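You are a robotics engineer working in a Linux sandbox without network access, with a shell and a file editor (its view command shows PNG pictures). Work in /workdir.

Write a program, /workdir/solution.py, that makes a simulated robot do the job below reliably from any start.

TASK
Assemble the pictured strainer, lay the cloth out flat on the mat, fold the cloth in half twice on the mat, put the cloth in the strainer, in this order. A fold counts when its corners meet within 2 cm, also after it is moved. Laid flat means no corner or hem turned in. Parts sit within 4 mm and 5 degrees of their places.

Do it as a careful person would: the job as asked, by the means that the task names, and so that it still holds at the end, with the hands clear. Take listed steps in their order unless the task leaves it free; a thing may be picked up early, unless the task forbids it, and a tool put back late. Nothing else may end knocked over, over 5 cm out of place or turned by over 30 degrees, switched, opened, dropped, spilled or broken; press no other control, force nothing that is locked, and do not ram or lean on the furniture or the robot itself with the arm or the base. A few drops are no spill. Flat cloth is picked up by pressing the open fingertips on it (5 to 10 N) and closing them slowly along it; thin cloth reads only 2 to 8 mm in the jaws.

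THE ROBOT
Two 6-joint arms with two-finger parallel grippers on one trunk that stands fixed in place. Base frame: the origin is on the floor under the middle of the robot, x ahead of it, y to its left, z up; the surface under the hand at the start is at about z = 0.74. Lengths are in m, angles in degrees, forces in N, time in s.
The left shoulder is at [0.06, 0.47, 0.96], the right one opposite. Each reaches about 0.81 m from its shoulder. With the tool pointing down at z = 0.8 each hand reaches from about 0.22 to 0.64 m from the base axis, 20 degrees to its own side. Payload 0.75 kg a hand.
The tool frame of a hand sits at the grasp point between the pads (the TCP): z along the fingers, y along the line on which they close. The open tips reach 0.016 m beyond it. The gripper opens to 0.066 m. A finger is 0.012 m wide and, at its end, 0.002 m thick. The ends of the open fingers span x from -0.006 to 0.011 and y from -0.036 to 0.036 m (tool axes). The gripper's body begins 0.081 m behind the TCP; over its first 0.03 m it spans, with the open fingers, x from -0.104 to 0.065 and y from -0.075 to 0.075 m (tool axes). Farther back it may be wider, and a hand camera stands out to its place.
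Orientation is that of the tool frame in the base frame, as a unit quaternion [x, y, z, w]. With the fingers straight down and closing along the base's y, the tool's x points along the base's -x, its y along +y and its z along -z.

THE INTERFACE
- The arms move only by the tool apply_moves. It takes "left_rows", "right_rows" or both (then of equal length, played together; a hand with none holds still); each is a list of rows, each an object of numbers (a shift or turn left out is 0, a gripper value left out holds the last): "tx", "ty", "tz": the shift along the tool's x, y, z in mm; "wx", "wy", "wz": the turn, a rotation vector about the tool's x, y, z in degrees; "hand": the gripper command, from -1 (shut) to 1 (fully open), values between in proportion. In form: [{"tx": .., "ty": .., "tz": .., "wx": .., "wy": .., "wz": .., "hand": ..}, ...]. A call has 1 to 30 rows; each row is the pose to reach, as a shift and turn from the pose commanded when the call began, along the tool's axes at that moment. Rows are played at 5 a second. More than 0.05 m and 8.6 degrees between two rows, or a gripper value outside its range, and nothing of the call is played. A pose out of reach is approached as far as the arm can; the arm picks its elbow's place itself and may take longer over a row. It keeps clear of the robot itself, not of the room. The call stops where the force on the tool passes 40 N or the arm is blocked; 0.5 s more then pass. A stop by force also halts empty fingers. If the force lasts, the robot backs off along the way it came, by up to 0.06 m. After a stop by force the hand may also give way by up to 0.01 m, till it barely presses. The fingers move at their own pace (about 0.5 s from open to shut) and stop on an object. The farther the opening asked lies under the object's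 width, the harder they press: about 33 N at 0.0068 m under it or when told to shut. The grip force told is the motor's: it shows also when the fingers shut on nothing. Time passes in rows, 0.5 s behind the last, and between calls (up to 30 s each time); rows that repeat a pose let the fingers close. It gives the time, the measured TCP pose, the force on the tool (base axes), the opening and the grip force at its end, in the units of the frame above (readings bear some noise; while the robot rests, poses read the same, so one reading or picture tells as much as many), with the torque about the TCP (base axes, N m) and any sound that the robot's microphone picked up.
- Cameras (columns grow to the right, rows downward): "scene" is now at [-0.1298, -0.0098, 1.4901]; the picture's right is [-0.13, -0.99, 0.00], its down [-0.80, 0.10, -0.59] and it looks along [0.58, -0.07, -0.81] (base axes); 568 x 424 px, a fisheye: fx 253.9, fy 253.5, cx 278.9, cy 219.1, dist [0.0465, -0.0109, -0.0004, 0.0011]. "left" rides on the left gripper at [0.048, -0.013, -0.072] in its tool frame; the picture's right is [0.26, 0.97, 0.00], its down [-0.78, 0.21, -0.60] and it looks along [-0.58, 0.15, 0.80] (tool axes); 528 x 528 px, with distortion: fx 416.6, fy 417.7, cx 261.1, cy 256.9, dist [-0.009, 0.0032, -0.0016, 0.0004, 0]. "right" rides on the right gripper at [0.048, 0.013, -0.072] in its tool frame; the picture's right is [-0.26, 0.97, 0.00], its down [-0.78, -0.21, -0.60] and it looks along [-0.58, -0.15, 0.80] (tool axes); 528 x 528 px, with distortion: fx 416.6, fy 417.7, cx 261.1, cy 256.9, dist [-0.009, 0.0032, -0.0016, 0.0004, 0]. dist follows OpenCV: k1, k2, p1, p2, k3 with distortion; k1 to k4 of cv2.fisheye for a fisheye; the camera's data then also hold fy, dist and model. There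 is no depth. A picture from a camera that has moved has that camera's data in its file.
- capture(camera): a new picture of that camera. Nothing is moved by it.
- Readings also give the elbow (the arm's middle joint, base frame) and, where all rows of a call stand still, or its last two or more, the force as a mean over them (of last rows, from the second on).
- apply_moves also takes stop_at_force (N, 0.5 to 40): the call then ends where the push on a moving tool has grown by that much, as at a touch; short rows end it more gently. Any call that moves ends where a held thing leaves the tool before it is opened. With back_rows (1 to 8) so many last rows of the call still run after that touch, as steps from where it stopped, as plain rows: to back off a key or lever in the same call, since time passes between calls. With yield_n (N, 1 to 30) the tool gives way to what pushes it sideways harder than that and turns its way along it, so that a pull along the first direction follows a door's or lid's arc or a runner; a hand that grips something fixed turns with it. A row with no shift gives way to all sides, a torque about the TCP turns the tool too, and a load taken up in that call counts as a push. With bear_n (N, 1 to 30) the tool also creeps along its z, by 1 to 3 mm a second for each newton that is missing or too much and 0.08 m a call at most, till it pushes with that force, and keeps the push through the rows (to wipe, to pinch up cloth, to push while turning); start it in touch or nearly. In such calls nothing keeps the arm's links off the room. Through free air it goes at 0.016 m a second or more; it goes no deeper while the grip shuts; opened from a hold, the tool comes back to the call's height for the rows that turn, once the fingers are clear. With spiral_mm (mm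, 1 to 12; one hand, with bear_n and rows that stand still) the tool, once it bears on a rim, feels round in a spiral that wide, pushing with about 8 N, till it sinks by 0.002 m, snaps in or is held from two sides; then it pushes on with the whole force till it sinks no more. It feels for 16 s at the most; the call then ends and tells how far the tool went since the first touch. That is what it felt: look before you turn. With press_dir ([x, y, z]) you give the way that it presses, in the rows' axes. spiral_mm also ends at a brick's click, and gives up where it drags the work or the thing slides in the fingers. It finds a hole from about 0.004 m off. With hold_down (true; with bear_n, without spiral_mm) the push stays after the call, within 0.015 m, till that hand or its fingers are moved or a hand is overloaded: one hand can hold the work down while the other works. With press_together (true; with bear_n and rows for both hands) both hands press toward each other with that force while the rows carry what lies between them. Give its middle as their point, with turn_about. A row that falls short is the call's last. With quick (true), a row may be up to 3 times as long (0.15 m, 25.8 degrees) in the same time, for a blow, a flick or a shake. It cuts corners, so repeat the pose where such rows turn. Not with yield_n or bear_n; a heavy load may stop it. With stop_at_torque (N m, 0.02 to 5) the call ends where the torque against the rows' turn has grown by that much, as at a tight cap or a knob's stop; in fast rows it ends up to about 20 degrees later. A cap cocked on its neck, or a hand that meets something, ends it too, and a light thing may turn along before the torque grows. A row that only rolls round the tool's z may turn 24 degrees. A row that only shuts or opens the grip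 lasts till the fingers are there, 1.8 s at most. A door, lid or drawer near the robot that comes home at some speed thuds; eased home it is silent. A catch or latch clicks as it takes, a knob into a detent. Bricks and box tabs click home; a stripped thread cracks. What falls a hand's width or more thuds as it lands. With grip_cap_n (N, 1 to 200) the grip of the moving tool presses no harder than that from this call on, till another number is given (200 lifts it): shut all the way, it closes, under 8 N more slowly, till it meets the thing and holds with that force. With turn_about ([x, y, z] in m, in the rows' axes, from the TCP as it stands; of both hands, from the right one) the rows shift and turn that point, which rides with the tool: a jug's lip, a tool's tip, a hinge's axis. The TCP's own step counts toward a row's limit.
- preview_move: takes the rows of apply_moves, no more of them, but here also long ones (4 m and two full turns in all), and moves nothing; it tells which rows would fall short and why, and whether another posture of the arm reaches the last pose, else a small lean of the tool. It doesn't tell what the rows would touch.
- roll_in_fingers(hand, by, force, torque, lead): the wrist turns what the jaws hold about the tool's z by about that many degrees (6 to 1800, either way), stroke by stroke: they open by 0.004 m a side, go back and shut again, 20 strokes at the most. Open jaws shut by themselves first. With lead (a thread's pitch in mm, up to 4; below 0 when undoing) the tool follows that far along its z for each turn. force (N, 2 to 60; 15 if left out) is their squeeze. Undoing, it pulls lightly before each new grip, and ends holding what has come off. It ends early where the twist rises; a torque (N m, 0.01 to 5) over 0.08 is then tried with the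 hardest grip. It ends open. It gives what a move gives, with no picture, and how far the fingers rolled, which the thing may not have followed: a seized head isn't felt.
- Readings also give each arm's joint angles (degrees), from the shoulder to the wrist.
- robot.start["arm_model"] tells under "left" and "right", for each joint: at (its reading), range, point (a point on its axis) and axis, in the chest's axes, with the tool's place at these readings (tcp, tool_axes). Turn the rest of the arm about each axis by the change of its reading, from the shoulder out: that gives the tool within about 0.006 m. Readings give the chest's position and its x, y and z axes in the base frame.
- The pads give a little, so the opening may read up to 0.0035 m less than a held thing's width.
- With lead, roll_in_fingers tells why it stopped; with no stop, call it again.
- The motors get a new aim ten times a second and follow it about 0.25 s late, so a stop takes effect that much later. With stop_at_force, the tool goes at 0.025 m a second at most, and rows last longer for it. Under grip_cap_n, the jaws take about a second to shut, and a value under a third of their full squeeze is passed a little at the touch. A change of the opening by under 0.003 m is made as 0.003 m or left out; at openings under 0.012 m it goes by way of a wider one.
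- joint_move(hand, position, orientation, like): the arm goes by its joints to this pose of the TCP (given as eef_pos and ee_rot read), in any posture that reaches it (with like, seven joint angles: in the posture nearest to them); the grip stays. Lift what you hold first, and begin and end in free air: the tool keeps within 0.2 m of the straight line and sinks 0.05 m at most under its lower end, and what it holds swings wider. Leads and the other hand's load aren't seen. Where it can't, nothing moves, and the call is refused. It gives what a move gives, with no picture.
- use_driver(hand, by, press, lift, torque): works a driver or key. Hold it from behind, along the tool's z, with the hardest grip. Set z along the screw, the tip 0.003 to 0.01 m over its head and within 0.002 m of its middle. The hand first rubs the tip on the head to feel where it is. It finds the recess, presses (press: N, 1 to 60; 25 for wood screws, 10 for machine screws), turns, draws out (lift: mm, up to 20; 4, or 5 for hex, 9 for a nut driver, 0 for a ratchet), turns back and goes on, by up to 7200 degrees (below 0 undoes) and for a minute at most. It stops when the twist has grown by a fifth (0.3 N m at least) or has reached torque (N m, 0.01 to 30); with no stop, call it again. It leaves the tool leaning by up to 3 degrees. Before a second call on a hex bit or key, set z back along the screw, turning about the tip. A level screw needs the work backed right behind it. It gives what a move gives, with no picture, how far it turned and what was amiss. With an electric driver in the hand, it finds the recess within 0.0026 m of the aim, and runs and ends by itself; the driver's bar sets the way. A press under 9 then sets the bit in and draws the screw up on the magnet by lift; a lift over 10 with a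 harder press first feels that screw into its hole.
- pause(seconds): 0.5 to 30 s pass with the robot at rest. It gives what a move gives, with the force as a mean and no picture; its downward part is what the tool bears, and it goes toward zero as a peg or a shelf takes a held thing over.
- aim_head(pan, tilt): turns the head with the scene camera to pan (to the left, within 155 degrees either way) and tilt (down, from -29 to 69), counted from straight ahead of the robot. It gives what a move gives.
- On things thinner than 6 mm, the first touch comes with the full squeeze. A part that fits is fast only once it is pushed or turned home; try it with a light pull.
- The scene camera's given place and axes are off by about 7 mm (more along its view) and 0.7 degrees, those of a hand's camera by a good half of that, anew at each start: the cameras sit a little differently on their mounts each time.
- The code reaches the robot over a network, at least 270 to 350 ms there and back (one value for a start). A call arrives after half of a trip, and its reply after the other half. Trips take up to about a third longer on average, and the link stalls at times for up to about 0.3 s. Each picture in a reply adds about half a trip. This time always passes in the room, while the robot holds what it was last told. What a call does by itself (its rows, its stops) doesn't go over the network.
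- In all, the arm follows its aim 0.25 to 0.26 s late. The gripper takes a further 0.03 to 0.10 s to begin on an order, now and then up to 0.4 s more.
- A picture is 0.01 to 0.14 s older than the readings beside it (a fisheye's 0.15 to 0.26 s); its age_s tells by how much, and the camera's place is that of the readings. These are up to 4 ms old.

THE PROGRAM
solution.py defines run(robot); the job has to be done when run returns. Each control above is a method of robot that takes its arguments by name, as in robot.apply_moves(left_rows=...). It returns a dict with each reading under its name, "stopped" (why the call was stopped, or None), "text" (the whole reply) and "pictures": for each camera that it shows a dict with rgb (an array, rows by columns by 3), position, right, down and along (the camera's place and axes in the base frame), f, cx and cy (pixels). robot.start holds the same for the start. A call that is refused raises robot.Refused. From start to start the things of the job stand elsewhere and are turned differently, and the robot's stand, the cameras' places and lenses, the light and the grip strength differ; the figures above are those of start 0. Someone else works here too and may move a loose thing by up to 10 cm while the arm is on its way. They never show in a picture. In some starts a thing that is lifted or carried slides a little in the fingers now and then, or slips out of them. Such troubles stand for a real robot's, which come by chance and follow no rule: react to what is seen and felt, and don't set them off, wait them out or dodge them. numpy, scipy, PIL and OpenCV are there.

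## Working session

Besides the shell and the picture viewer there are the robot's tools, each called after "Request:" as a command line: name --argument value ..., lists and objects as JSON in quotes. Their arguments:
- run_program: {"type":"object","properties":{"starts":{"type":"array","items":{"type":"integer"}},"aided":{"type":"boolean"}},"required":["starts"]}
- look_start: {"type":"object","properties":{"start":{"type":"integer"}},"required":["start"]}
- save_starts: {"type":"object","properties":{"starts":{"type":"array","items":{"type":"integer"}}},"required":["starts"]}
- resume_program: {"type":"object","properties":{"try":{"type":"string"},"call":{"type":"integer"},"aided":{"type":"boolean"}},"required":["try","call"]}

Start 0 reads:
time_s: 0.0
left_eef_pos: [0.2751, 0.0897, 1.0658]
left_ee_rot: [0.002, 1.0, 0.009, -0.006]
left_ft_force: [0.0, 0.0, 0.5]
left_moment: [0.03, -0.01, 0.02]
left_width: 0.066
left_grasp_force: 0.1
left_joint angles: [60.5, 16.7, 0.0, 66.5, 0.1, 98.0, 60.2]
left_elbow: [0.1309, 0.3453, 1.2297]
right_eef_pos: [0.3593, -0.2123, 0.9944]
right_ee_rot: [-0.002, 1.0, -0.007, -0.008]
right_ft_force: [-0.4, 1.2, -0.6]
right_moment: [0.01, 0.01, -0.04]
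right_width: 0.066
right_grasp_force: 0.1
right_joint angles: [40.7, 8.6, 0.0, 91.7, 0.0, 80.9, 40.5]
right_elbow: [0.139, -0.4019, 1.2479]
chest position: [0.0001, -0.0001, 0.9601]
chest axes: [[1.0, 0.0, 0.0], [0.0, 1.0, 0.0], [0.0, 0.0, 1.0]]
head pan, tilt: [-7.2, 54.2]
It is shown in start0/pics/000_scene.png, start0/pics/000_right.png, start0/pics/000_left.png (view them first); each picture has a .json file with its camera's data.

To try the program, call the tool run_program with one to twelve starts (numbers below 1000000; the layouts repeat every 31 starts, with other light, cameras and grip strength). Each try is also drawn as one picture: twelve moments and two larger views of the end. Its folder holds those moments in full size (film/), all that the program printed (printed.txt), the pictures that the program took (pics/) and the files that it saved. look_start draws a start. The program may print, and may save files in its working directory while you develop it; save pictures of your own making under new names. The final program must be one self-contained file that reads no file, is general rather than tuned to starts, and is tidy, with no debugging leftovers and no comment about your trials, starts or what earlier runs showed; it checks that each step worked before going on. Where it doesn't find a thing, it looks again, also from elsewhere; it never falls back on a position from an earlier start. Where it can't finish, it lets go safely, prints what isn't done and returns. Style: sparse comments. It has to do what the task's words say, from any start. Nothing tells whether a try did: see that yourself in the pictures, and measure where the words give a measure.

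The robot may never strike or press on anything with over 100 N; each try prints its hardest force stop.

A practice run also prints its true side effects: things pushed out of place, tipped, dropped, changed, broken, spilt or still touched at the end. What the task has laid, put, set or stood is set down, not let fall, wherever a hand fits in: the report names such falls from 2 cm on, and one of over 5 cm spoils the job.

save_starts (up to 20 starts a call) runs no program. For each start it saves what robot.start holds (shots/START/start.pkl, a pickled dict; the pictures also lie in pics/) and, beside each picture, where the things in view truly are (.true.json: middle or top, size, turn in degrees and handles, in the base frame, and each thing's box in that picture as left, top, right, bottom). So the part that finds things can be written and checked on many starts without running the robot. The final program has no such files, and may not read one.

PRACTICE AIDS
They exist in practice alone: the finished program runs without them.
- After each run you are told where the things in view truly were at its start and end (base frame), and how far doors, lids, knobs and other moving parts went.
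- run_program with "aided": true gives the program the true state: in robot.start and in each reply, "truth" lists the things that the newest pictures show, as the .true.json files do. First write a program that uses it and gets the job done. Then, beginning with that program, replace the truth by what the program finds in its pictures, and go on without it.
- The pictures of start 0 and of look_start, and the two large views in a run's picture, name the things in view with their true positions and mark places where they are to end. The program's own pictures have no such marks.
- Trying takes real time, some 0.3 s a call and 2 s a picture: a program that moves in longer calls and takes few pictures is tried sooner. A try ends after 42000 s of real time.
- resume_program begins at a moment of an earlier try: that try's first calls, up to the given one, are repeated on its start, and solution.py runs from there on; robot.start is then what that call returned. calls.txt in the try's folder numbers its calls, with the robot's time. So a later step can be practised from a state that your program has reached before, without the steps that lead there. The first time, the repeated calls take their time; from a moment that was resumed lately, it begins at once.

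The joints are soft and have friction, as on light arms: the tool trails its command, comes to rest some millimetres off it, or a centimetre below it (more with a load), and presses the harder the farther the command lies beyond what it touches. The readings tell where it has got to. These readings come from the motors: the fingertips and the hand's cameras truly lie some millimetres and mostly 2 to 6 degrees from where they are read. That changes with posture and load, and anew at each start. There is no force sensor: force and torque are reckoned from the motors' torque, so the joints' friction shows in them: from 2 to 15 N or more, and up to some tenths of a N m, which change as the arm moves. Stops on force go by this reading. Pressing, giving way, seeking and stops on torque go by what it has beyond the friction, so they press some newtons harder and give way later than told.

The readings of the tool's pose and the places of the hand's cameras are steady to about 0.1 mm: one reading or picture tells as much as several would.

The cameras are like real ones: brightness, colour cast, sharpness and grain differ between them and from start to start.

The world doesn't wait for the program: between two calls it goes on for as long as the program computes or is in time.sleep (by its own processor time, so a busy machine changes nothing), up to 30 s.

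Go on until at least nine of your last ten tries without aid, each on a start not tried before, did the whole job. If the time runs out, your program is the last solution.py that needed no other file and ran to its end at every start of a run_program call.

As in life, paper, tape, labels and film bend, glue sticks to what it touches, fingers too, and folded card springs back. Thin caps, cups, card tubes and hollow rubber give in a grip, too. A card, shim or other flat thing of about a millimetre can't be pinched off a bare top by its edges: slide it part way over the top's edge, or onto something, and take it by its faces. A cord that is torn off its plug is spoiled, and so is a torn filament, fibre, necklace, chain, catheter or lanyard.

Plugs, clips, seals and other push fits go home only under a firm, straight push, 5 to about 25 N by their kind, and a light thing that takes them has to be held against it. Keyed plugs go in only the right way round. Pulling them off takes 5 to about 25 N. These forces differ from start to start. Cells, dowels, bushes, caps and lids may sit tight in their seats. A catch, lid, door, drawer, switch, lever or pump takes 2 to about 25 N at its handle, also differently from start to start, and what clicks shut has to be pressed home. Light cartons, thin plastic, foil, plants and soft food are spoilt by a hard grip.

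```bash
cd /workdir; ls -laR . | head -50; cat start0/pics/*.json; nproc; free -g; python3 -c "import cv2, numpy, scipy; print(cv2.__version__, numpy.__version__, scipy.__version__)"; python3 --version
```

```text
.:
total 16
drwxr-xr-x  4 agent agent 4096 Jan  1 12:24 .
drwxr-xr-x 22 root  root  4096 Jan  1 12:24 ..
drwxr-xr-x  2 agent agent 4096 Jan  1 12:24 pics
drwxr-xr-x  3 agent agent 4096 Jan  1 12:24 start0

./pics:
total 8
drwxr-xr-x 2 agent agent 4096 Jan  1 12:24 .
drwxr-xr-x 4 agent agent 4096 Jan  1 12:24 ..

./start0:
total 12
drwxr-xr-x 3 agent agent 4096 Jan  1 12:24 .
drwxr-xr-x 4 agent agent 4096 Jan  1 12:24 ..
drwxr-xr-x 2 agent agent 4096 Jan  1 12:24 pics

./start0/pics:
total 1132
drwxr-xr-x 2 agent agent   4096 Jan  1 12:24 .
drwxr-xr-x 3 agent agent   4096 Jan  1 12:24 ..
-rw-r--r-- 1 agent agent    276 Jan  1  1970 000_left.json
-rw-r--r-- 1 agent agent 411176 Jan  1  1970 000_left.png
-rw-r--r-- 1 agent agent    278 Jan  1  1970 000_right.json
-rw-r--r-- 1 agent agent 367564 Jan  1  1970 000_right.png
-rw-r--r-- 1 agent agent    277 Jan  1  1970 000_scene.json
-rw-r--r-- 1 agent agent 352761 Jan  1  1970 000_scene.png
{"position": [0.2275, 0.0756, 1.1385], "right": [-0.2527, 0.9673, 0.0187], "down": [0.7835, 0.1932, 0.5906], "along": [0.5678, 0.1639, -0.8067], "f": 416.6, "cx": 261.1, "cy": 256.9, "fy": 417.7, "dist": [-0.009, 0.0032, -0.0016, 0.0004, 0], "model": "radial", "age_s": 0.028}{"position": [0.3125, -0.1981, 1.0671], "right": [0.2518, 0.9676, -0.0179], "down": [0.7856, -0.1937, 0.5877], "along": [0.5651, -0.162, -0.8089], "f": 416.6, "cx": 261.1, "cy": 256.9, "fy": 417.7, "dist": [-0.009, 0.0032, -0.0016, 0.0004, 0], "model": "radial", "age_s": 0.018}{"position": [-0.1298, -0.0098, 1.4901], "right": [-0.1262, -0.992, 0.0], "down": [-0.8042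, 0.1023, -0.5854], "along": [0.5808, -0.0739, -0.8107], "f": 253.9, "cx": 278.9, "cy": 219.1, "fy": 253.5, "dist": [0.0465, -0.0109, -0.0004, 0.0011], "model": "fisheye", "age_s": 0.186}2
               total        used        free      shared  buff/cache   available
Mem:               3           0           3           0           0           3
Swap:              0           0           0
4.12.0 2.3.5 1.16.1
Python 3.13.15
```

View /workdir/start0/pics/000_scene.png

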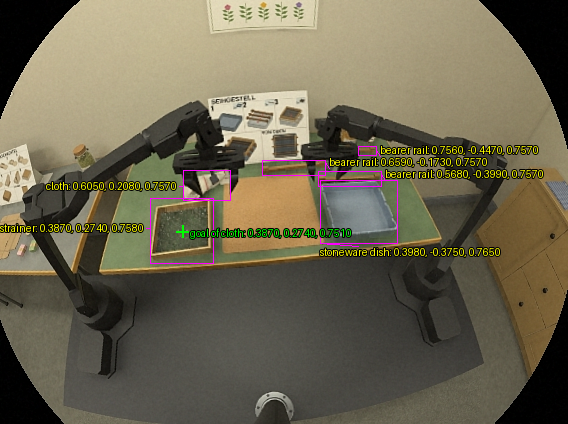

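View /workdir/start0/pics/000_right.png

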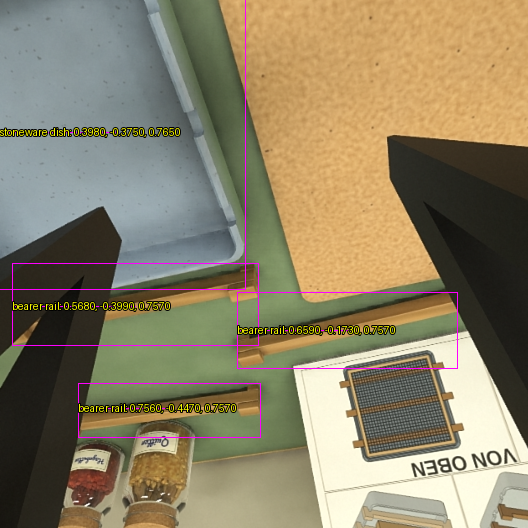

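View /workdir/start0/pics/000_left.png

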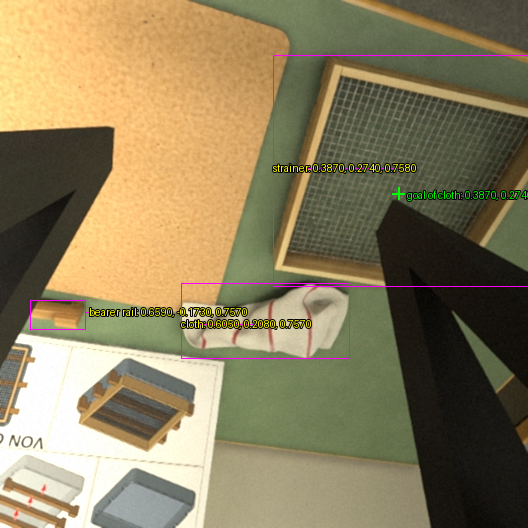

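Request:
save_starts --starts '[0,1,2,3,4,5,6,7,8,9,10,11,12,13,14,15]'

```text
shots/0: start.pkl, pics/000_scene.true.json, pics/000_right.true.json, pics/000_left.true.json
shots/1: start.pkl, pics/000_scene.true.json, pics/000_right.true.json, pics/000_left.true.json
shots/2: start.pkl, pics/000_scene.true.json, pics/000_right.true.json, pics/000_left.true.json
shots/3: start.pkl, pics/000_scene.true.json, pics/000_right.true.json, pics/000_left.true.json
shots/4: start.pkl, pics/000_scene.true.json, pics/000_right.true.json, pics/000_left.true.json
shots/5: start.pkl, pics/000_scene.true.json, pics/000_right.true.json, pics/000_left.true.json
shots/6: start.pkl, pics/000_scene.true.json, pics/000_right.true.json, pics/000_left.true.json
shots/7: start.pkl, pics/000_scene.true.json, pics/000_right.true.json, pics/000_left.true.json
shots/8: start.pkl, pics/000_scene.true.json, pics/000_right.true.json, pics/000_left.true.json
shots/9: start.pkl, pics/000_scene.true.json, pics/000_right.true.json, pics/000_left.true.json
shots/10: start.pkl, pics/000_scene.true.json, pics/000_right.true.json, pics/000_left.true.json
shots/11: start.pkl, pics/000_scene.true.json, pics/000_right.true.json, pics/000_left.true.json
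shots/12: start.pkl, pics/000_scene.true.json, pics/000_right.true.json, pics/000_left.true.json
shots/13: start.pkl, pics/000_scene.true.json, pics/000_right.true.json, pics/000_left.true.json
shots/14: start.pkl, pics/000_scene.true.json, pics/000_right.true.json, pics/000_left.true.json
shots/15: start.pkl, pics/000_scene.true.json, pics/000_right.true.json, pics/000_left.true.json
```

```bash
cd /workdir; ls -R shots | head -40; cat shots/0/pics/*.true.json
```

```text
shots:
0
1
10
11
12
13
14
15
2
3
4
5
6
7
8
9

shots/0:
pics
start.pkl

shots/0/pics:
000_left.json
000_left.png
000_left.true.json
000_right.json
000_right.png
000_right.true.json
000_scene.json
000_scene.png
000_scene.true.json

shots/1:
pics
start.pkl

shots/1/pics:
000_left.json
000_left.png
{"time_s": 0.0, "things": [{"name": "bearer rail", "centre": [0.568, -0.399, 0.757], "size": [0.272, 0.016, 0.034], "yaw": -91.0, "tilt": 0, "foot_top_z": [0.74, 0.774]}, {"name": "bearer rail", "centre": [0.756, -0.447, 0.757], "size": [0.272, 0.016, 0.034], "yaw": -93.0, "tilt": 0, "foot_top_z": [0.74, 0.774]}, {"name": "bearer rail", "centre": [0.659, -0.173, 0.757], "size": [0.272, 0.016, 0.034], "yaw": -86.0, "tilt": 0, "foot_top_z": [0.74, 0.774], "box": [30, 300, 85, 329]}, {"name": "strainer", "centre": [0.387, 0.274, 0.758], "size": [0.216, 0.216, 0.036], "yaw": -86.0, "tilt": 0, "foot_top_z": [0.74, 0.776], "box": [273, 55, 536, 286]}, {"name": "cloth", "centre": [0.605, 0.208, 0.757], "corners": [[0.541, 0.286, 0.743], [0.604, 0.084, 0.748], [0.667, 0.108, 0.748], [0.647, 0.301, 0.741]], "top_z": 0.786, "own_corners": [[0.647, 0.301, 0.741], [0.632, 0.202, 0.741], [0.604, 0.084, 0.748], [0.618, 0.283, 0.747]], "lies_open": 0.27, "box": [181, 283, 349, 358]}, {"name": "mat", "top": [0.453, -0.05, 0.744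], "size": [0.35, 0.35], "yaw": 90.0}, {"name": "strain sieve", "top": [0.387, 0.274, 0.751], "size": [0.202, 0.202], "yaw": -86.0}, {"name": "stoneware dish", "centre": [0.398, -0.375, 0.765], "size": [0.24, 0.24, 0.05], "yaw": -90.0, "tilt": 0, "foot_top_z": [0.74, 0.79]}]}{"time_s": 0.0, "things": [{"name": "bearer rail", "centre": [0.568, -0.399, 0.757], "size": [0.272, 0.016, 0.034], "yaw": -91.0, "tilt": 0, "foot_top_z": [0.74, 0.774], "box": [12, 263, 258, 345]}, {"name": "bearer rail", "centre": [0.756, -0.447, 0.757], "size": [0.272, 0.016, 0.034], "yaw": -93.0, "tilt": 0, "foot_top_z": [0.74, 0.774], "box": [78, 383, 260, 437]}, {"name": "bearer rail", "centre": [0.659, -0.173, 0.757], "size": [0.272, 0.016, 0.034], "yaw": -86.0, "tilt": 0, "foot_top_z": [0.74, 0.774], "box": [237, 292, 457, 368]}, {"name": "strainer", "centre": [0.387, 0.274, 0.758], "size": [0.216, 0.216, 0.036], "yaw": -86.0, "tilt": 0, "foot_top_z": [0.74, 0.776]}, {"name": "cloth", "centre": [0.605, 0.208, 0.757], "corners": [[0.541, 0.286, 0.743], [0.604, 0.084, 0.748], [0.667, 0.108, 0.748], [0.647, 0.301, 0.741]], "top_z": 0.786, "own_corners": [[0.647, 0.301, 0.741], [0.632, 0.202, 0.741], [0.604, 0.084, 0.748], [0.618, 0.283, 0.747]], "lies_open": 0.27}, {"name": "mat", "top": [0.453, -0.05, 0.744], "size": [0.35, 0.35], "yaw": 90.0}, {"name": "strain sieve", "top": [0.387, 0.274, 0.751], "size": [0.202, 0.202], "yaw": -86.0}, {"name": "stoneware dish", "centre": [0.398, -0.375, 0.765], "size": [0.24, 0.24, 0.05], "yaw": -90.0, "tilt": 0, "foot_top_z": [0.74, 0.79], "box": [-13, -19, 245, 289]}]}{"time_s": 0.0, "things": [{"name": "bearer rail", "centre": [0.568, -0.399, 0.757], "size": [0.272, 0.016, 0.034], "yaw": -91.0, "tilt": 0, "foot_top_z": [0.74, 0.774], "box": [318, 171, 381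, 186]}, {"name": "bearer rail", "centre": [0.756, -0.447, 0.757], "size": [0.272, 0.016, 0.034], "yaw": -93.0, "tilt": 0, "foot_top_z": [0.74, 0.774], "box": [358, 146, 376, 155]}, {"name": "bearer rail", "centre": [0.659, -0.173, 0.757], "size": [0.272, 0.016, 0.034], "yaw": -86.0, "tilt": 0, "foot_top_z": [0.74, 0.774], "box": [262, 160, 325, 175]}, {"name": "strainer", "centre": [0.387, 0.274, 0.758], "size": [0.216, 0.216, 0.036], "yaw": -86.0, "tilt": 0, "foot_top_z": [0.74, 0.776], "box": [150, 198, 213, 263]}, {"name": "cloth", "centre": [0.605, 0.208, 0.757], "corners": [[0.541, 0.286, 0.743], [0.604, 0.084, 0.748], [0.667, 0.108, 0.748], [0.647, 0.301, 0.741]], "top_z": 0.786, "own_corners": [[0.647, 0.301, 0.741], [0.632, 0.202, 0.741], [0.604, 0.084, 0.748], [0.618, 0.283, 0.747]], "lies_open": 0.27, "box": [183, 170, 230, 200]}, {"name": "mat", "top": [0.453, -0.05, 0.744], "size": [0.35, 0.35], "yaw": 90.0}, {"name": "strain sieve", "top": [0.387, 0.274, 0.751], "size": [0.202, 0.202], "yaw": -86.0}, {"name": "stoneware dish", "centre": [0.398, -0.375, 0.765], "size": [0.24, 0.24, 0.05], "yaw": -90.0, "tilt": 0, "foot_top_z": [0.74, 0.79], "box": [320, 180, 397, 243]}]}
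```

```bash
cd /workdir; cat > show_truth.py <<'E'
import json,sys,glob
for s in map(int,sys.argv[1:]):
    t=json.load(open(f'shots/{s}/pics/000_scene.true.json'))
    print('---',s)
    for th in t['things']:
        print({k:v for k,v in th.items() if k not in('box','tilt','corners')})
E
python3 show_truth.py 1 2 3 4 5 6 7 8 9 10 11 12 13 14 15
python3 - <<'E'
import pickle,numpy as np
d=pickle.load(open('/workdir/shots/0/start.pkl','rb'))
for k,v in d.items():
    if k=='pictures':
        for c,p in v.items(): print(c,{a:(b if a!='rgb' else b.shape) for a,b in p.items()})
    else: print(k,v)
E
```

```text
--- 1
{'name': 'bearer rail', 'centre': [0.558, -0.252, 0.757], 'size': [0.272, 0.016, 0.034], 'yaw': -96.0, 'foot_top_z': [0.74, 0.774]}
{'name': 'bearer rail', 'centre': [0.716, -0.315, 0.757], 'size': [0.272, 0.016, 0.034], 'yaw': -87.0, 'foot_top_z': [0.74, 0.774]}
{'name': 'bearer rail', 'centre': [0.633, -0.25, 0.757], 'size': [0.272, 0.016, 0.034], 'yaw': -81.0, 'foot_top_z': [0.74, 0.774]}
{'name': 'strainer', 'centre': [0.381, 0.395, 0.758], 'size': [0.216, 0.216, 0.036], 'yaw': -84.0, 'foot_top_z': [0.74, 0.776]}
{'name': 'cloth', 'centre': [0.584, 0.402, 0.755], 'top_z': 0.799, 'own_corners': [[0.677, 0.468, 0.742], [0.644, 0.372, 0.741], [0.53, 0.336, 0.741], [0.572, 0.469, 0.774]], 'lies_open': 0.31}
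{'name': 'mat', 'top': [0.453, 0.1, 0.744], 'size': [0.35, 0.35], 'yaw': 90.0}
{'name': 'strain sieve', 'top': [0.381, 0.395, 0.751], 'size': [0.202, 0.202], 'yaw': -84.0}
--- 2
{'name': 'bearer rail', 'centre': [0.565, -0.299, 0.757], 'size': [0.272, 0.016, 0.034], 'yaw': -91.0, 'foot_top_z': [0.74, 0.774]}
{'name': 'bearer rail', 'centre': [0.603, -0.27, 0.757], 'size': [0.272, 0.016, 0.034], 'yaw': -90.0, 'foot_top_z': [0.74, 0.774]}
{'name': 'bearer rail', 'centre': [0.685, -0.237, 0.757], 'size': [0.272, 0.016, 0.034], 'yaw': -92.0, 'foot_top_z': [0.74, 0.774]}
{'name': 'strainer', 'centre': [0.386, 0.444, 0.758], 'size': [0.216, 0.216, 0.036], 'yaw': -179.0, 'foot_top_z': [0.74, 0.776]}
{'name': 'cloth', 'centre': [0.571, 0.336, 0.757], 'top_z': 0.8, 'own_corners': [[0.643, 0.421, 0.741], [0.642, 0.331, 0.744], [0.532, 0.228, 0.742], [0.58, 0.382, 0.762]], 'lies_open': 0.27}
{'name': 'mat', 'top': [0.453, 0.05, 0.744], 'size': [0.35, 0.35], 'yaw': 90.0}
{'name': 'strain sieve', 'top': [0.386, 0.444, 0.751], 'size': [0.202, 0.202], 'yaw': -179.0}
{'name': 'stoneware dish', 'centre': [0.398, -0.275, 0.765], 'size': [0.24, 0.24, 0.05], 'yaw': -90.0, 'foot_top_z': [0.74, 0.79]}
{'name': 'leaflet', 'centre': [0.794, 0.161, 0.873], 'size': [0.42, 0.193, 0.265], 'yaw': -94.0, 'foot_top_z': [0.74, 1.005]}
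--- 3
{'name': 'bearer rail', 'centre': [0.552, -0.363, 0.757], 'size': [0.272, 0.016, 0.034], 'yaw': -89.0, 'foot_top_z': [0.74, 0.774]}
{'name': 'bearer rail', 'centre': [0.601, -0.381, 0.757], 'size': [0.272, 0.016, 0.034], 'yaw': -90.0, 'foot_top_z': [0.74, 0.774]}
{'name': 'bearer rail', 'centre': [0.692, -0.368, 0.757], 'size': [0.272, 0.016, 0.034], 'yaw': -91.0, 'foot_top_z': [0.74, 0.774]}
{'name': 'strainer', 'centre': [0.378, 0.307, 0.758], 'size': [0.216, 0.216, 0.036], 'yaw': 7.0, 'foot_top_z': [0.74, 0.776]}
{'name': 'cloth', 'centre': [0.599, 0.244, 0.757], 'top_z': 0.794, 'own_corners': [[0.668, 0.329, 0.741], [0.64, 0.242, 0.741], [0.576, 0.154, 0.741], [0.602, 0.232, 0.781]], 'lies_open': 0.29}
{'name': 'mat', 'top': [0.453, -0.05, 0.744], 'size': [0.35, 0.35], 'yaw': 90.0}
{'name': 'strain sieve', 'top': [0.378, 0.307, 0.751], 'size': [0.202, 0.202], 'yaw': 7.0}
--- 4
{'name': 'bearer rail', 'centre': [0.549, -0.298, 0.757], 'size': [0.272, 0.016, 0.034], 'yaw': -89.0, 'foot_top_z': [0.74, 0.774]}
{'name': 'bearer rail', 'centre': [0.6, -0.284, 0.757], 'size': [0.272, 0.016, 0.034], 'yaw': -87.0, 'foot_top_z': [0.74, 0.774]}
{'name': 'bearer rail', 'centre': [0.706, -0.346, 0.757], 'size': [0.272, 0.016, 0.034], 'yaw': -76.0, 'foot_top_z': [0.74, 0.774]}
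{'name': 'strainer', 'centre': [0.381, 0.453, 0.758], 'size': [0.216, 0.216, 0.036], 'yaw': 7.0, 'foot_top_z': [0.74, 0.776]}
{'name': 'cloth', 'centre': [0.604, 0.359, 0.758], 'top_z': 0.797, 'own_corners': [[0.682, 0.435, 0.741], [0.678, 0.334, 0.741], [0.567, 0.3, 0.741], [0.618, 0.408, 0.765]], 'lies_open': 0.28}
{'name': 'mat', 'top': [0.453, 0.05, 0.744], 'size': [0.35, 0.35], 'yaw': 90.0}
{'name': 'strain sieve', 'top': [0.381, 0.453, 0.751], 'size': [0.202, 0.202], 'yaw': 7.0}
{'name': 'stoneware dish', 'centre': [0.398, -0.275, 0.765], 'size': [0.24, 0.24, 0.05], 'yaw': -90.0, 'foot_top_z': [0.74, 0.79]}
{'name': 'leaflet', 'centre': [0.728, 0.028, 0.873], 'size': [0.42, 0.193, 0.265], 'yaw': -90.0, 'foot_top_z': [0.74, 1.005]}
--- 5
{'name': 'bearer rail', 'centre': [0.554, -0.361, 0.757], 'size': [0.272, 0.016, 0.034], 'yaw': -89.0, 'foot_top_z': [0.74, 0.774]}
{'name': 'bearer rail', 'centre': [0.635, -0.387, 0.757], 'size': [0.272, 0.016, 0.034], 'yaw': -93.0, 'foot_top_z': [0.74, 0.774]}
{'name': 'bearer rail', 'centre': [0.71, -0.41, 0.757], 'size': [0.272, 0.016, 0.034], 'yaw': 96.0, 'foot_top_z': [0.74, 0.774]}
{'name': 'strainer', 'centre': [0.372, 0.295, 0.758], 'size': [0.216, 0.216, 0.036], 'yaw': -94.0, 'foot_top_z': [0.74, 0.776]}
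{'name': 'cloth', 'centre': [0.617, 0.239, 0.763], 'top_z': 0.815, 'own_corners': [[0.661, 0.328, 0.741], [0.643, 0.229, 0.741], [0.601, 0.123, 0.746], [0.646, 0.312, 0.765]], 'lies_open': 0.22}
{'name': 'mat', 'top': [0.453, -0.05, 0.744], 'size': [0.35, 0.35], 'yaw': 90.0}
{'name': 'strain sieve', 'top': [0.372, 0.295, 0.751], 'size': [0.202, 0.202], 'yaw': -94.0}
{'name': 'stoneware dish', 'centre': [0.398, -0.375, 0.765], 'size': [0.24, 0.24, 0.05], 'yaw': -90.0, 'foot_top_z': [0.74, 0.79]}
--- 6
{'name': 'bearer rail', 'centre': [0.553, -0.373, 0.757], 'size': [0.272, 0.016, 0.034], 'yaw': -87.0, 'foot_top_z': [0.74, 0.774]}
{'name': 'bearer rail', 'centre': [0.603, -0.385, 0.757], 'size': [0.272, 0.016, 0.034], 'yaw': -89.0, 'foot_top_z': [0.74, 0.774]}
{'name': 'bearer rail', 'centre': [0.682, -0.332, 0.757], 'size': [0.272, 0.016, 0.034], 'yaw': -92.0, 'foot_top_z': [0.74, 0.774]}
{'name': 'strainer', 'centre': [0.375, 0.323, 0.758], 'size': [0.216, 0.216, 0.036], 'yaw': 84.0, 'foot_top_z': [0.74, 0.776]}
{'name': 'cloth', 'centre': [0.613, 0.262, 0.758], 'top_z': 0.8, 'own_corners': [[0.685, 0.328, 0.741], [0.648, 0.24, 0.741], [0.573, 0.196, 0.749], [0.603, 0.341, 0.757]], 'lies_open': 0.23}
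{'name': 'mat', 'top': [0.453, -0.05, 0.744], 'size': [0.35, 0.35], 'yaw': 90.0}
{'name': 'strain sieve', 'top': [0.375, 0.323, 0.751], 'size': [0.202, 0.202], 'yaw': 84.0}
{'name': 'stoneware dish', 'centre': [0.398, -0.375, 0.765], 'size': [0.24, 0.24, 0.05], 'yaw': -90.0, 'foot_top_z': [0.74, 0.79]}
--- 7
{'name': 'bearer rail', 'centre': [0.557, -0.435, 0.757], 'size': [0.272, 0.016, 0.034], 'yaw': -92.0, 'foot_top_z': [0.74, 0.774]}
{'name': 'bearer rail', 'centre': [0.603, -0.37, 0.757], 'size': [0.272, 0.016, 0.034], 'yaw': -90.0, 'foot_top_z': [0.74, 0.774]}
{'name': 'bearer rail', 'centre': [0.653, -0.29, 0.757], 'size': [0.272, 0.016, 0.034], 'yaw': -98.0, 'foot_top_z': [0.74, 0.774]}
{'name': 'strainer', 'centre': [0.385, 0.282, 0.758], 'size': [0.216, 0.216, 0.036], 'yaw': -84.0, 'foot_top_z': [0.74, 0.776]}
{'name': 'cloth', 'centre': [0.596, 0.262, 0.756], 'top_z': 0.793, 'own_corners': [[0.646, 0.353, 0.741], [0.627, 0.245, 0.741], [0.562, 0.154, 0.741], [0.618, 0.323, 0.742]], 'lies_open': 0.25}
{'name': 'mat', 'top': [0.453, -0.05, 0.744], 'size': [0.35, 0.35], 'yaw': 90.0}
{'name': 'strain sieve', 'top': [0.385, 0.282, 0.751], 'size': [0.202, 0.202], 'yaw': -84.0}
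{'name': 'stoneware dish', 'centre': [0.398, -0.375, 0.765], 'size': [0.24, 0.24, 0.05], 'yaw': -90.0, 'foot_top_z': [0.74, 0.79]}
--- 8
{'name': 'bearer rail', 'centre': [0.551, -0.399, 0.757], 'size': [0.272, 0.016, 0.034], 'yaw': -88.0, 'foot_top_z': [0.74, 0.774]}
{'name': 'bearer rail', 'centre': [0.601, -0.373, 0.757], 'size': [0.272, 0.016, 0.034], 'yaw': -92.0, 'foot_top_z': [0.74, 0.774]}
{'name': 'bearer rail', 'centre': [0.677, -0.373, 0.757], 'size': [0.272, 0.016, 0.034], 'yaw': -80.0, 'foot_top_z': [0.74, 0.774]}
{'name': 'strainer', 'centre': [0.381, 0.253, 0.758], 'size': [0.216, 0.216, 0.036], 'yaw': -94.0, 'foot_top_z': [0.74, 0.776]}
{'name': 'cloth', 'centre': [0.566, 0.271, 0.756], 'top_z': 0.794, 'own_corners': [[0.646, 0.341, 0.741], [0.645, 0.252, 0.747], [0.518, 0.185, 0.741], [0.494, 0.319, 0.783]], 'lies_open': 0.31}
{'name': 'mat', 'top': [0.453, -0.05, 0.744], 'size': [0.35, 0.35], 'yaw': 90.0}
{'name': 'strain sieve', 'top': [0.381, 0.253, 0.751], 'size': [0.202, 0.202], 'yaw': -94.0}
{'name': 'stoneware dish', 'centre': [0.398, -0.375, 0.765], 'size': [0.24, 0.24, 0.05], 'yaw': -90.0, 'foot_top_z': [0.74, 0.79]}
--- 9
{'name': 'bearer rail', 'centre': [0.545, -0.376, 0.757], 'size': [0.272, 0.016, 0.034], 'yaw': -92.0, 'foot_top_z': [0.74, 0.774]}
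{'name': 'bearer rail', 'centre': [0.601, -0.354, 0.757], 'size': [0.272, 0.016, 0.034], 'yaw': -83.0, 'foot_top_z': [0.74, 0.774]}
{'name': 'bearer rail', 'centre': [0.679, -0.311, 0.757], 'size': [0.272, 0.016, 0.034], 'yaw': 91.0, 'foot_top_z': [0.74, 0.774]}
{'name': 'strainer', 'centre': [0.392, 0.32, 0.758], 'size': [0.216, 0.216, 0.036], 'yaw': -93.0, 'foot_top_z': [0.74, 0.776]}
{'name': 'cloth', 'centre': [0.601, 0.298, 0.757], 'top_z': 0.795, 'own_corners': [[0.647, 0.389, 0.741], [0.63, 0.29, 0.741], [0.591, 0.186, 0.766], [0.613, 0.357, 0.742]], 'lies_open': 0.27}
{'name': 'mat', 'top': [0.453, 0.0, 0.744], 'size': [0.35, 0.35], 'yaw': 90.0}
{'name': 'strain sieve', 'top': [0.392, 0.32, 0.751], 'size': [0.202, 0.202], 'yaw': -93.0}
--- 10
{'name': 'bearer rail', 'centre': [0.553, -0.378, 0.757], 'size': [0.272, 0.016, 0.034], 'yaw': -89.0, 'foot_top_z': [0.74, 0.774]}
{'name': 'bearer rail', 'centre': [0.626, -0.403, 0.757], 'size': [0.272, 0.016, 0.034], 'yaw': -81.0, 'foot_top_z': [0.74, 0.774]}
{'name': 'bearer rail', 'centre': [0.718, -0.412, 0.757], 'size': [0.272, 0.016, 0.034], 'yaw': 87.0, 'foot_top_z': [0.74, 0.774]}
{'name': 'strainer', 'centre': [0.389, 0.314, 0.758], 'size': [0.216, 0.216, 0.036], 'yaw': 0.0, 'foot_top_z': [0.74, 0.776]}
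{'name': 'cloth', 'centre': [0.626, 0.264, 0.758], 'top_z': 0.801, 'own_corners': [[0.682, 0.347, 0.741], [0.649, 0.247, 0.741], [0.588, 0.17, 0.761], [0.64, 0.342, 0.743]], 'lies_open': 0.25}
{'name': 'mat', 'top': [0.453, -0.05, 0.744], 'size': [0.35, 0.35], 'yaw': 90.0}
{'name': 'strain sieve', 'top': [0.389, 0.314, 0.751], 'size': [0.202, 0.202], 'yaw': 0.0}
--- 11
{'name': 'bearer rail', 'centre': [0.549, -0.353, 0.757], 'size': [0.272, 0.016, 0.034], 'yaw': 88.0, 'foot_top_z': [0.74, 0.774]}
{'name': 'bearer rail', 'centre': [0.602, -0.261, 0.757], 'size': [0.272, 0.016, 0.034], 'yaw': -95.0, 'foot_top_z': [0.74, 0.774]}
{'name': 'bearer rail', 'centre': [0.673, -0.314, 0.757], 'size': [0.272, 0.016, 0.034], 'yaw': -93.0, 'foot_top_z': [0.74, 0.774]}
{'name': 'strainer', 'centre': [0.38, 0.384, 0.758], 'size': [0.216, 0.216, 0.036], 'yaw': -85.0, 'foot_top_z': [0.74, 0.776]}
{'name': 'cloth', 'centre': [0.59, 0.355, 0.762], 'top_z': 0.812, 'own_corners': [[0.643, 0.438, 0.741], [0.619, 0.343, 0.741], [0.57, 0.251, 0.743], [0.612, 0.408, 0.742]], 'lies_open': 0.23}
{'name': 'mat', 'top': [0.453, 0.05, 0.744], 'size': [0.35, 0.35], 'yaw': 90.0}
{'name': 'strain sieve', 'top': [0.38, 0.384, 0.751], 'size': [0.202, 0.202], 'yaw': -85.0}
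{'name': 'stoneware dish', 'centre': [0.398, -0.275, 0.765], 'size': [0.24, 0.24, 0.05], 'yaw': -90.0, 'foot_top_z': [0.74, 0.79]}
--- 12
{'name': 'bearer rail', 'centre': [0.56, -0.265, 0.757], 'size': [0.272, 0.016, 0.034], 'yaw': -93.0, 'foot_top_z': [0.74, 0.774]}
{'name': 'bearer rail', 'centre': [0.609, -0.264, 0.757], 'size': [0.272, 0.016, 0.034], 'yaw': -89.0, 'foot_top_z': [0.74, 0.774]}
{'name': 'bearer rail', 'centre': [0.651, -0.279, 0.757], 'size': [0.272, 0.016, 0.034], 'yaw': -91.0, 'foot_top_z': [0.74, 0.774]}
{'name': 'strainer', 'centre': [0.383, 0.339, 0.758], 'size': [0.216, 0.216, 0.036], 'yaw': -87.0, 'foot_top_z': [0.74, 0.776]}
{'name': 'cloth', 'centre': [0.575, 0.386, 0.759], 'top_z': 0.797, 'own_corners': [[0.629, 0.476, 0.741], [0.616, 0.379, 0.741], [0.563, 0.301, 0.741], [0.611, 0.422, 0.762]], 'lies_open': 0.26}
{'name': 'mat', 'top': [0.453, 0.05, 0.744], 'size': [0.35, 0.35], 'yaw': 90.0}
{'name': 'strain sieve', 'top': [0.383, 0.339, 0.751], 'size': [0.202, 0.202], 'yaw': -87.0}
{'name': 'stoneware dish', 'centre': [0.398, -0.275, 0.765], 'size': [0.24, 0.24, 0.05], 'yaw': -90.0, 'foot_top_z': [0.74, 0.79]}
--- 13
{'name': 'bearer rail', 'centre': [0.658, -0.268, 0.757], 'size': [0.272, 0.016, 0.034], 'yaw': -90.0, 'foot_top_z': [0.74, 0.774]}
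{'name': 'bearer rail', 'centre': [0.562, -0.332, 0.757], 'size': [0.272, 0.016, 0.034], 'yaw': -94.0, 'foot_top_z': [0.74, 0.774]}
{'name': 'bearer rail', 'centre': [0.731, -0.298, 0.757], 'size': [0.272, 0.016, 0.034], 'yaw': -85.0, 'foot_top_z': [0.74, 0.774]}
{'name': 'strainer', 'centre': [0.388, 0.343, 0.758], 'size': [0.216, 0.216, 0.036], 'yaw': -87.0, 'foot_top_z': [0.74, 0.776]}
{'name': 'cloth', 'centre': [0.601, 0.319, 0.76], 'top_z': 0.805, 'own_corners': [[0.666, 0.402, 0.741], [0.634, 0.314, 0.741], [0.578, 0.258, 0.741], [0.609, 0.376, 0.766]], 'lies_open': 0.25}
{'name': 'mat', 'top': [0.453, 0.05, 0.744], 'size': [0.35, 0.35], 'yaw': 90.0}
{'name': 'strain sieve', 'top': [0.388, 0.343, 0.751], 'size': [0.202, 0.202], 'yaw': -87.0}
--- 14
{'name': 'bearer rail', 'centre': [0.566, -0.297, 0.757], 'size': [0.272, 0.016, 0.034], 'yaw': -89.0, 'foot_top_z': [0.74, 0.774]}
{'name': 'bearer rail', 'centre': [0.612, -0.285, 0.757], 'size': [0.272, 0.016, 0.034], 'yaw': -88.0, 'foot_top_z': [0.74, 0.774]}
{'name': 'bearer rail', 'centre': [0.657, -0.26, 0.757], 'size': [0.272, 0.016, 0.034], 'yaw': -87.0, 'foot_top_z': [0.74, 0.774]}
{'name': 'strainer', 'centre': [0.379, 0.383, 0.758], 'size': [0.216, 0.216, 0.036], 'yaw': 1.0, 'foot_top_z': [0.74, 0.776]}
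{'name': 'cloth', 'centre': [0.571, 0.336, 0.757], 'top_z': 0.8, 'own_corners': [[0.643, 0.421, 0.741], [0.642, 0.331, 0.744], [0.532, 0.228, 0.742], [0.58, 0.382, 0.762]], 'lies_open': 0.27}
{'name': 'mat', 'top': [0.453, 0.05, 0.744], 'size': [0.35, 0.35], 'yaw': 90.0}
{'name': 'strain sieve', 'top': [0.379, 0.383, 0.751], 'size': [0.202, 0.202], 'yaw': 1.0}
--- 15
{'name': 'bearer rail', 'centre': [0.557, -0.347, 0.757], 'size': [0.272, 0.016, 0.034], 'yaw': -93.0, 'foot_top_z': [0.74, 0.774]}
{'name': 'bearer rail', 'centre': [0.614, -0.312, 0.757], 'size': [0.272, 0.016, 0.034], 'yaw': -91.0, 'foot_top_z': [0.74, 0.774]}
{'name': 'bearer rail', 'centre': [0.648, -0.32, 0.757], 'size': [0.272, 0.016, 0.034], 'yaw': -90.0, 'foot_top_z': [0.74, 0.774]}
{'name': 'strainer', 'centre': [0.375, 0.356, 0.758], 'size': [0.216, 0.216, 0.036], 'yaw': -86.0, 'foot_top_z': [0.74, 0.776]}
{'name': 'cloth', 'centre': [0.566, 0.329, 0.757], 'top_z': 0.797, 'own_corners': [[0.644, 0.415, 0.741], [0.633, 0.318, 0.746], [0.521, 0.264, 0.741], [0.547, 0.348, 0.784]], 'lies_open': 0.3}
{'name': 'mat', 'top': [0.453, 0.0, 0.744], 'size': [0.35, 0.35], 'yaw': 90.0}
{'name': 'strain sieve', 'top': [0.375, 0.356, 0.751], 'size': [0.202, 0.202], 'yaw': -86.0}
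{'name': 'stoneware dish', 'centre': [0.398, -0.325, 0.765], 'size': [0.24, 0.24, 0.05], 'yaw': -90.0, 'foot_top_z': [0.74, 0.79]}
stopped None
text time_s: 0.0
left_eef_pos: [0.2751, 0.0897, 1.0658]
left_ee_rot: [0.002, 1.0, 0.009, -0.006]
left_ft_force: [0.0, 0.0, 0.5]
left_moment: [0.03, -0.01, 0.02]
left_width: 0.066
left_grasp_force: 0.1
left_joint angles: [60.5, 16.7, 0.0, 66.5, 0.1, 98.0, 60.2]
left_elbow: [0.1309, 0.3453, 1.2297]
right_eef_pos: [0.3593, -0.2123, 0.9944]
right_ee_rot: [-0.002, 1.0, -0.007, -0.008]
right_ft_force: [-0.4, 1.2, -0.6]
right_moment: [0.01, 0.01, -0.04]
right_width: 0.066
right_grasp_force: 0.1
right_joint angles: [40.7, 8.6, 0.0, 91.7, 0.0, 80.9, 40.5]
right_elbow: [0.139, -0.4019, 1.2479]
chest position: [0.0001, -0.0001, 0.9601]
chest axes: [[1.0, 0.0, 0.0], [0.0, 1.0, 0.0], [0.0, 0.0, 1.0]]
head pan, tilt: [-7.2, 54.2]
time_s 0.0
left_eef_pos [0.2751, 0.0897, 1.0658]
left_ee_rot [0.002, 1.0, 0.009, -0.006]
left_ft_force [0.0, 0.0, 0.5]
left_moment [0.03, -0.01, 0.02]
left_width 0.066
left_grasp_force 0.1
left_joint angles [60.5, 16.7, 0.0, 66.5, 0.1, 98.0, 60.2]
left_elbow [0.1309, 0.3453, 1.2297]
right_eef_pos [0.3593, -0.2123, 0.9944]
right_ee_rot [-0.002, 1.0, -0.007, -0.008]
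right_ft_force [-0.4, 1.2, -0.6]
right_moment [0.01, 0.01, -0.04]
right_width 0.066
right_grasp_force 0.1
right_joint angles [40.7, 8.6, 0.0, 91.7, 0.0, 80.9, 40.5]
right_elbow [0.139, -0.4019, 1.2479]
chest position [0.0001, -0.0001, 0.9601]
chest axes [[1.0, 0.0, 0.0], [0.0, 1.0, 0.0], [0.0, 0.0, 1.0]]
head pan, tilt [-7.2, 54.2]
scene {'position': array([-0.1298, -0.0098,  1.4901]), 'right': array([-0.1262, -0.992 ,  0.    ]), 'down': array([-0.8042,  0.1023, -0.5854]), 'along': array([ 0.5808, -0.0739, -0.8107]), 'f': 253.9, 'cx': 278.9, 'cy': 219.1, 'fy': 253.5, 'dist': array([ 0.0465, -0.0109, -0.0004,  0.0011]), 'model': 'fisheye', 'age_s': 0.186, 'rgb': (424, 568, 3)}
right {'position': array([ 0.3125, -0.1981,  1.0671]), 'right': array([ 0.2518,  0.9676, -0.0179]), 'down': array([ 0.7856, -0.1937,  0.5877]), 'along': array([ 0.5651, -0.162 , -0.8089]), 'f': 416.6, 'cx': 261.1, 'cy': 256.9, 'fy': 417.7, 'dist': array([-0.009 ,  0.0032, -0.0016,  0.0004,  0.    ]), 'model': 'radial', 'age_s': 0.018, 'rgb': (528, 528, 3)}
left {'position': array([0.2275, 0.0756, 1.1385]), 'right': array([-0.2527,  0.9673,  0.0187]), 'down': array([0.7835, 0.1932, 0.5906]), 'along': array([ 0.5678,  0.1639, -0.8067]), 'f': 416.6, 'cx': 261.1, 'cy': 256.9, 'fy': 417.7, 'dist': array([-0.009 ,  0.0032, -0.0016,  0.0004,  0.    ]), 'model': 'radial', 'age_s': 0.028, 'rgb': (528, 528, 3)}
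arm_model {'left': {'at': [60.47, 16.71, 0.01, 66.54, 0.13, 97.96, 60.21], 'range': [[-175.0, 175.0], [-104.0, 70.0], [0.0, 0.0], [2.0, 178.0], [-175.0, 175.0], [-105.0, 126.0], [-175.0, 175.0]], 'point': [[0.06, 0.47, -0.0481], [0.06, 0.47, 0.0], [0.06, 0.47, 0.0], [0.1306, 0.3453, 0.2702], [0.2285, 0.1725, 0.2937], [0.2775, 0.0861, 0.3055], [0.2762, 0.0879, 0.2007]], 'axis': [[0.0, 0.0, -1.0], [0.8701, 0.4929, 0.0], [0.0, 0.0, 0.0], [0.8701, 0.4929, 0.0], [-0.4895, 0.8641, -0.1175], [0.8702, 0.4927, -0.0023], [0.0125, -0.0173, 0.9998]], 'slides': [False, False, False, False, False, False, False], 'tcp': [0.2751, 0.0896, 0.1058], 'tool_axes': [[-0.9999, 0.0039, 0.0117], [0.0041, 0.9998, 0.0173], [-0.0117, 0.0173, -0.9998]]}, 'right': {'at': [40.72, 8.63, 0.0, 91.68, 0.01, 80.9, 40.48], 'range': [[-175.0, 175.0], [-104.0, 70.0], [0.0, 0.0], [2.0, 178.0], [-175.0, 175.0], [-105.0, 126.0], [-175.0, 175.0]], 'point': [[0.06, -0.47, -0.048], [0.06, -0.47, 0.0], [0.06, -0.47, 0.0], [0.1387, -0.4022, 0.2877], [0.2878, -0.2739, 0.2519], [0.3624, -0.2097, 0.234], [0.3607, -0.2111, 0.1293]], 'axis': [[0.0, 0.0, 1.0], [-0.6524, 0.7579, 0.0], [0.0, 0.0, 0.0], [-0.6524, 0.7579, 0.0], [0.7456, 0.6419, -0.1789], [-0.6524, 0.7579, 0.0001], [-0.016, -0.0136, -0.9998]], 'slides': [False, False, False, False, False, False, False], 'tcp': [0.3593, -0.2124, 0.0343], 'tool_axes': [[-0.9999, -0.0033, 0.0152], [-0.0035, 0.9999, -0.0136], [-0.0152, -0.0136, -0.9998]]}}
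```

```bash
cd /workdir; mkdir -p v; python3 - <<'E'
import cv2,numpy as np
for g in range(2):
    ims=[]
    for s in range(g*8,g*8+8):
        im=cv2.imread(f'shots/{s}/pics/000_scene.png')[60:300,100:460]
        im=cv2.resize(im,None,fx=2,fy=2,interpolation=cv2.INTER_CUBIC)
        cv2.putText(im,str(s),(10,30),0,1,(0,0,255),2)
        ims.append(im)
    cv2.imwrite(f'v/scenes{g}.png',np.vstack([np.hstack(ims[i:i+2]) for i in range(0,8,2)]))
E
```

```text
(no output)
```

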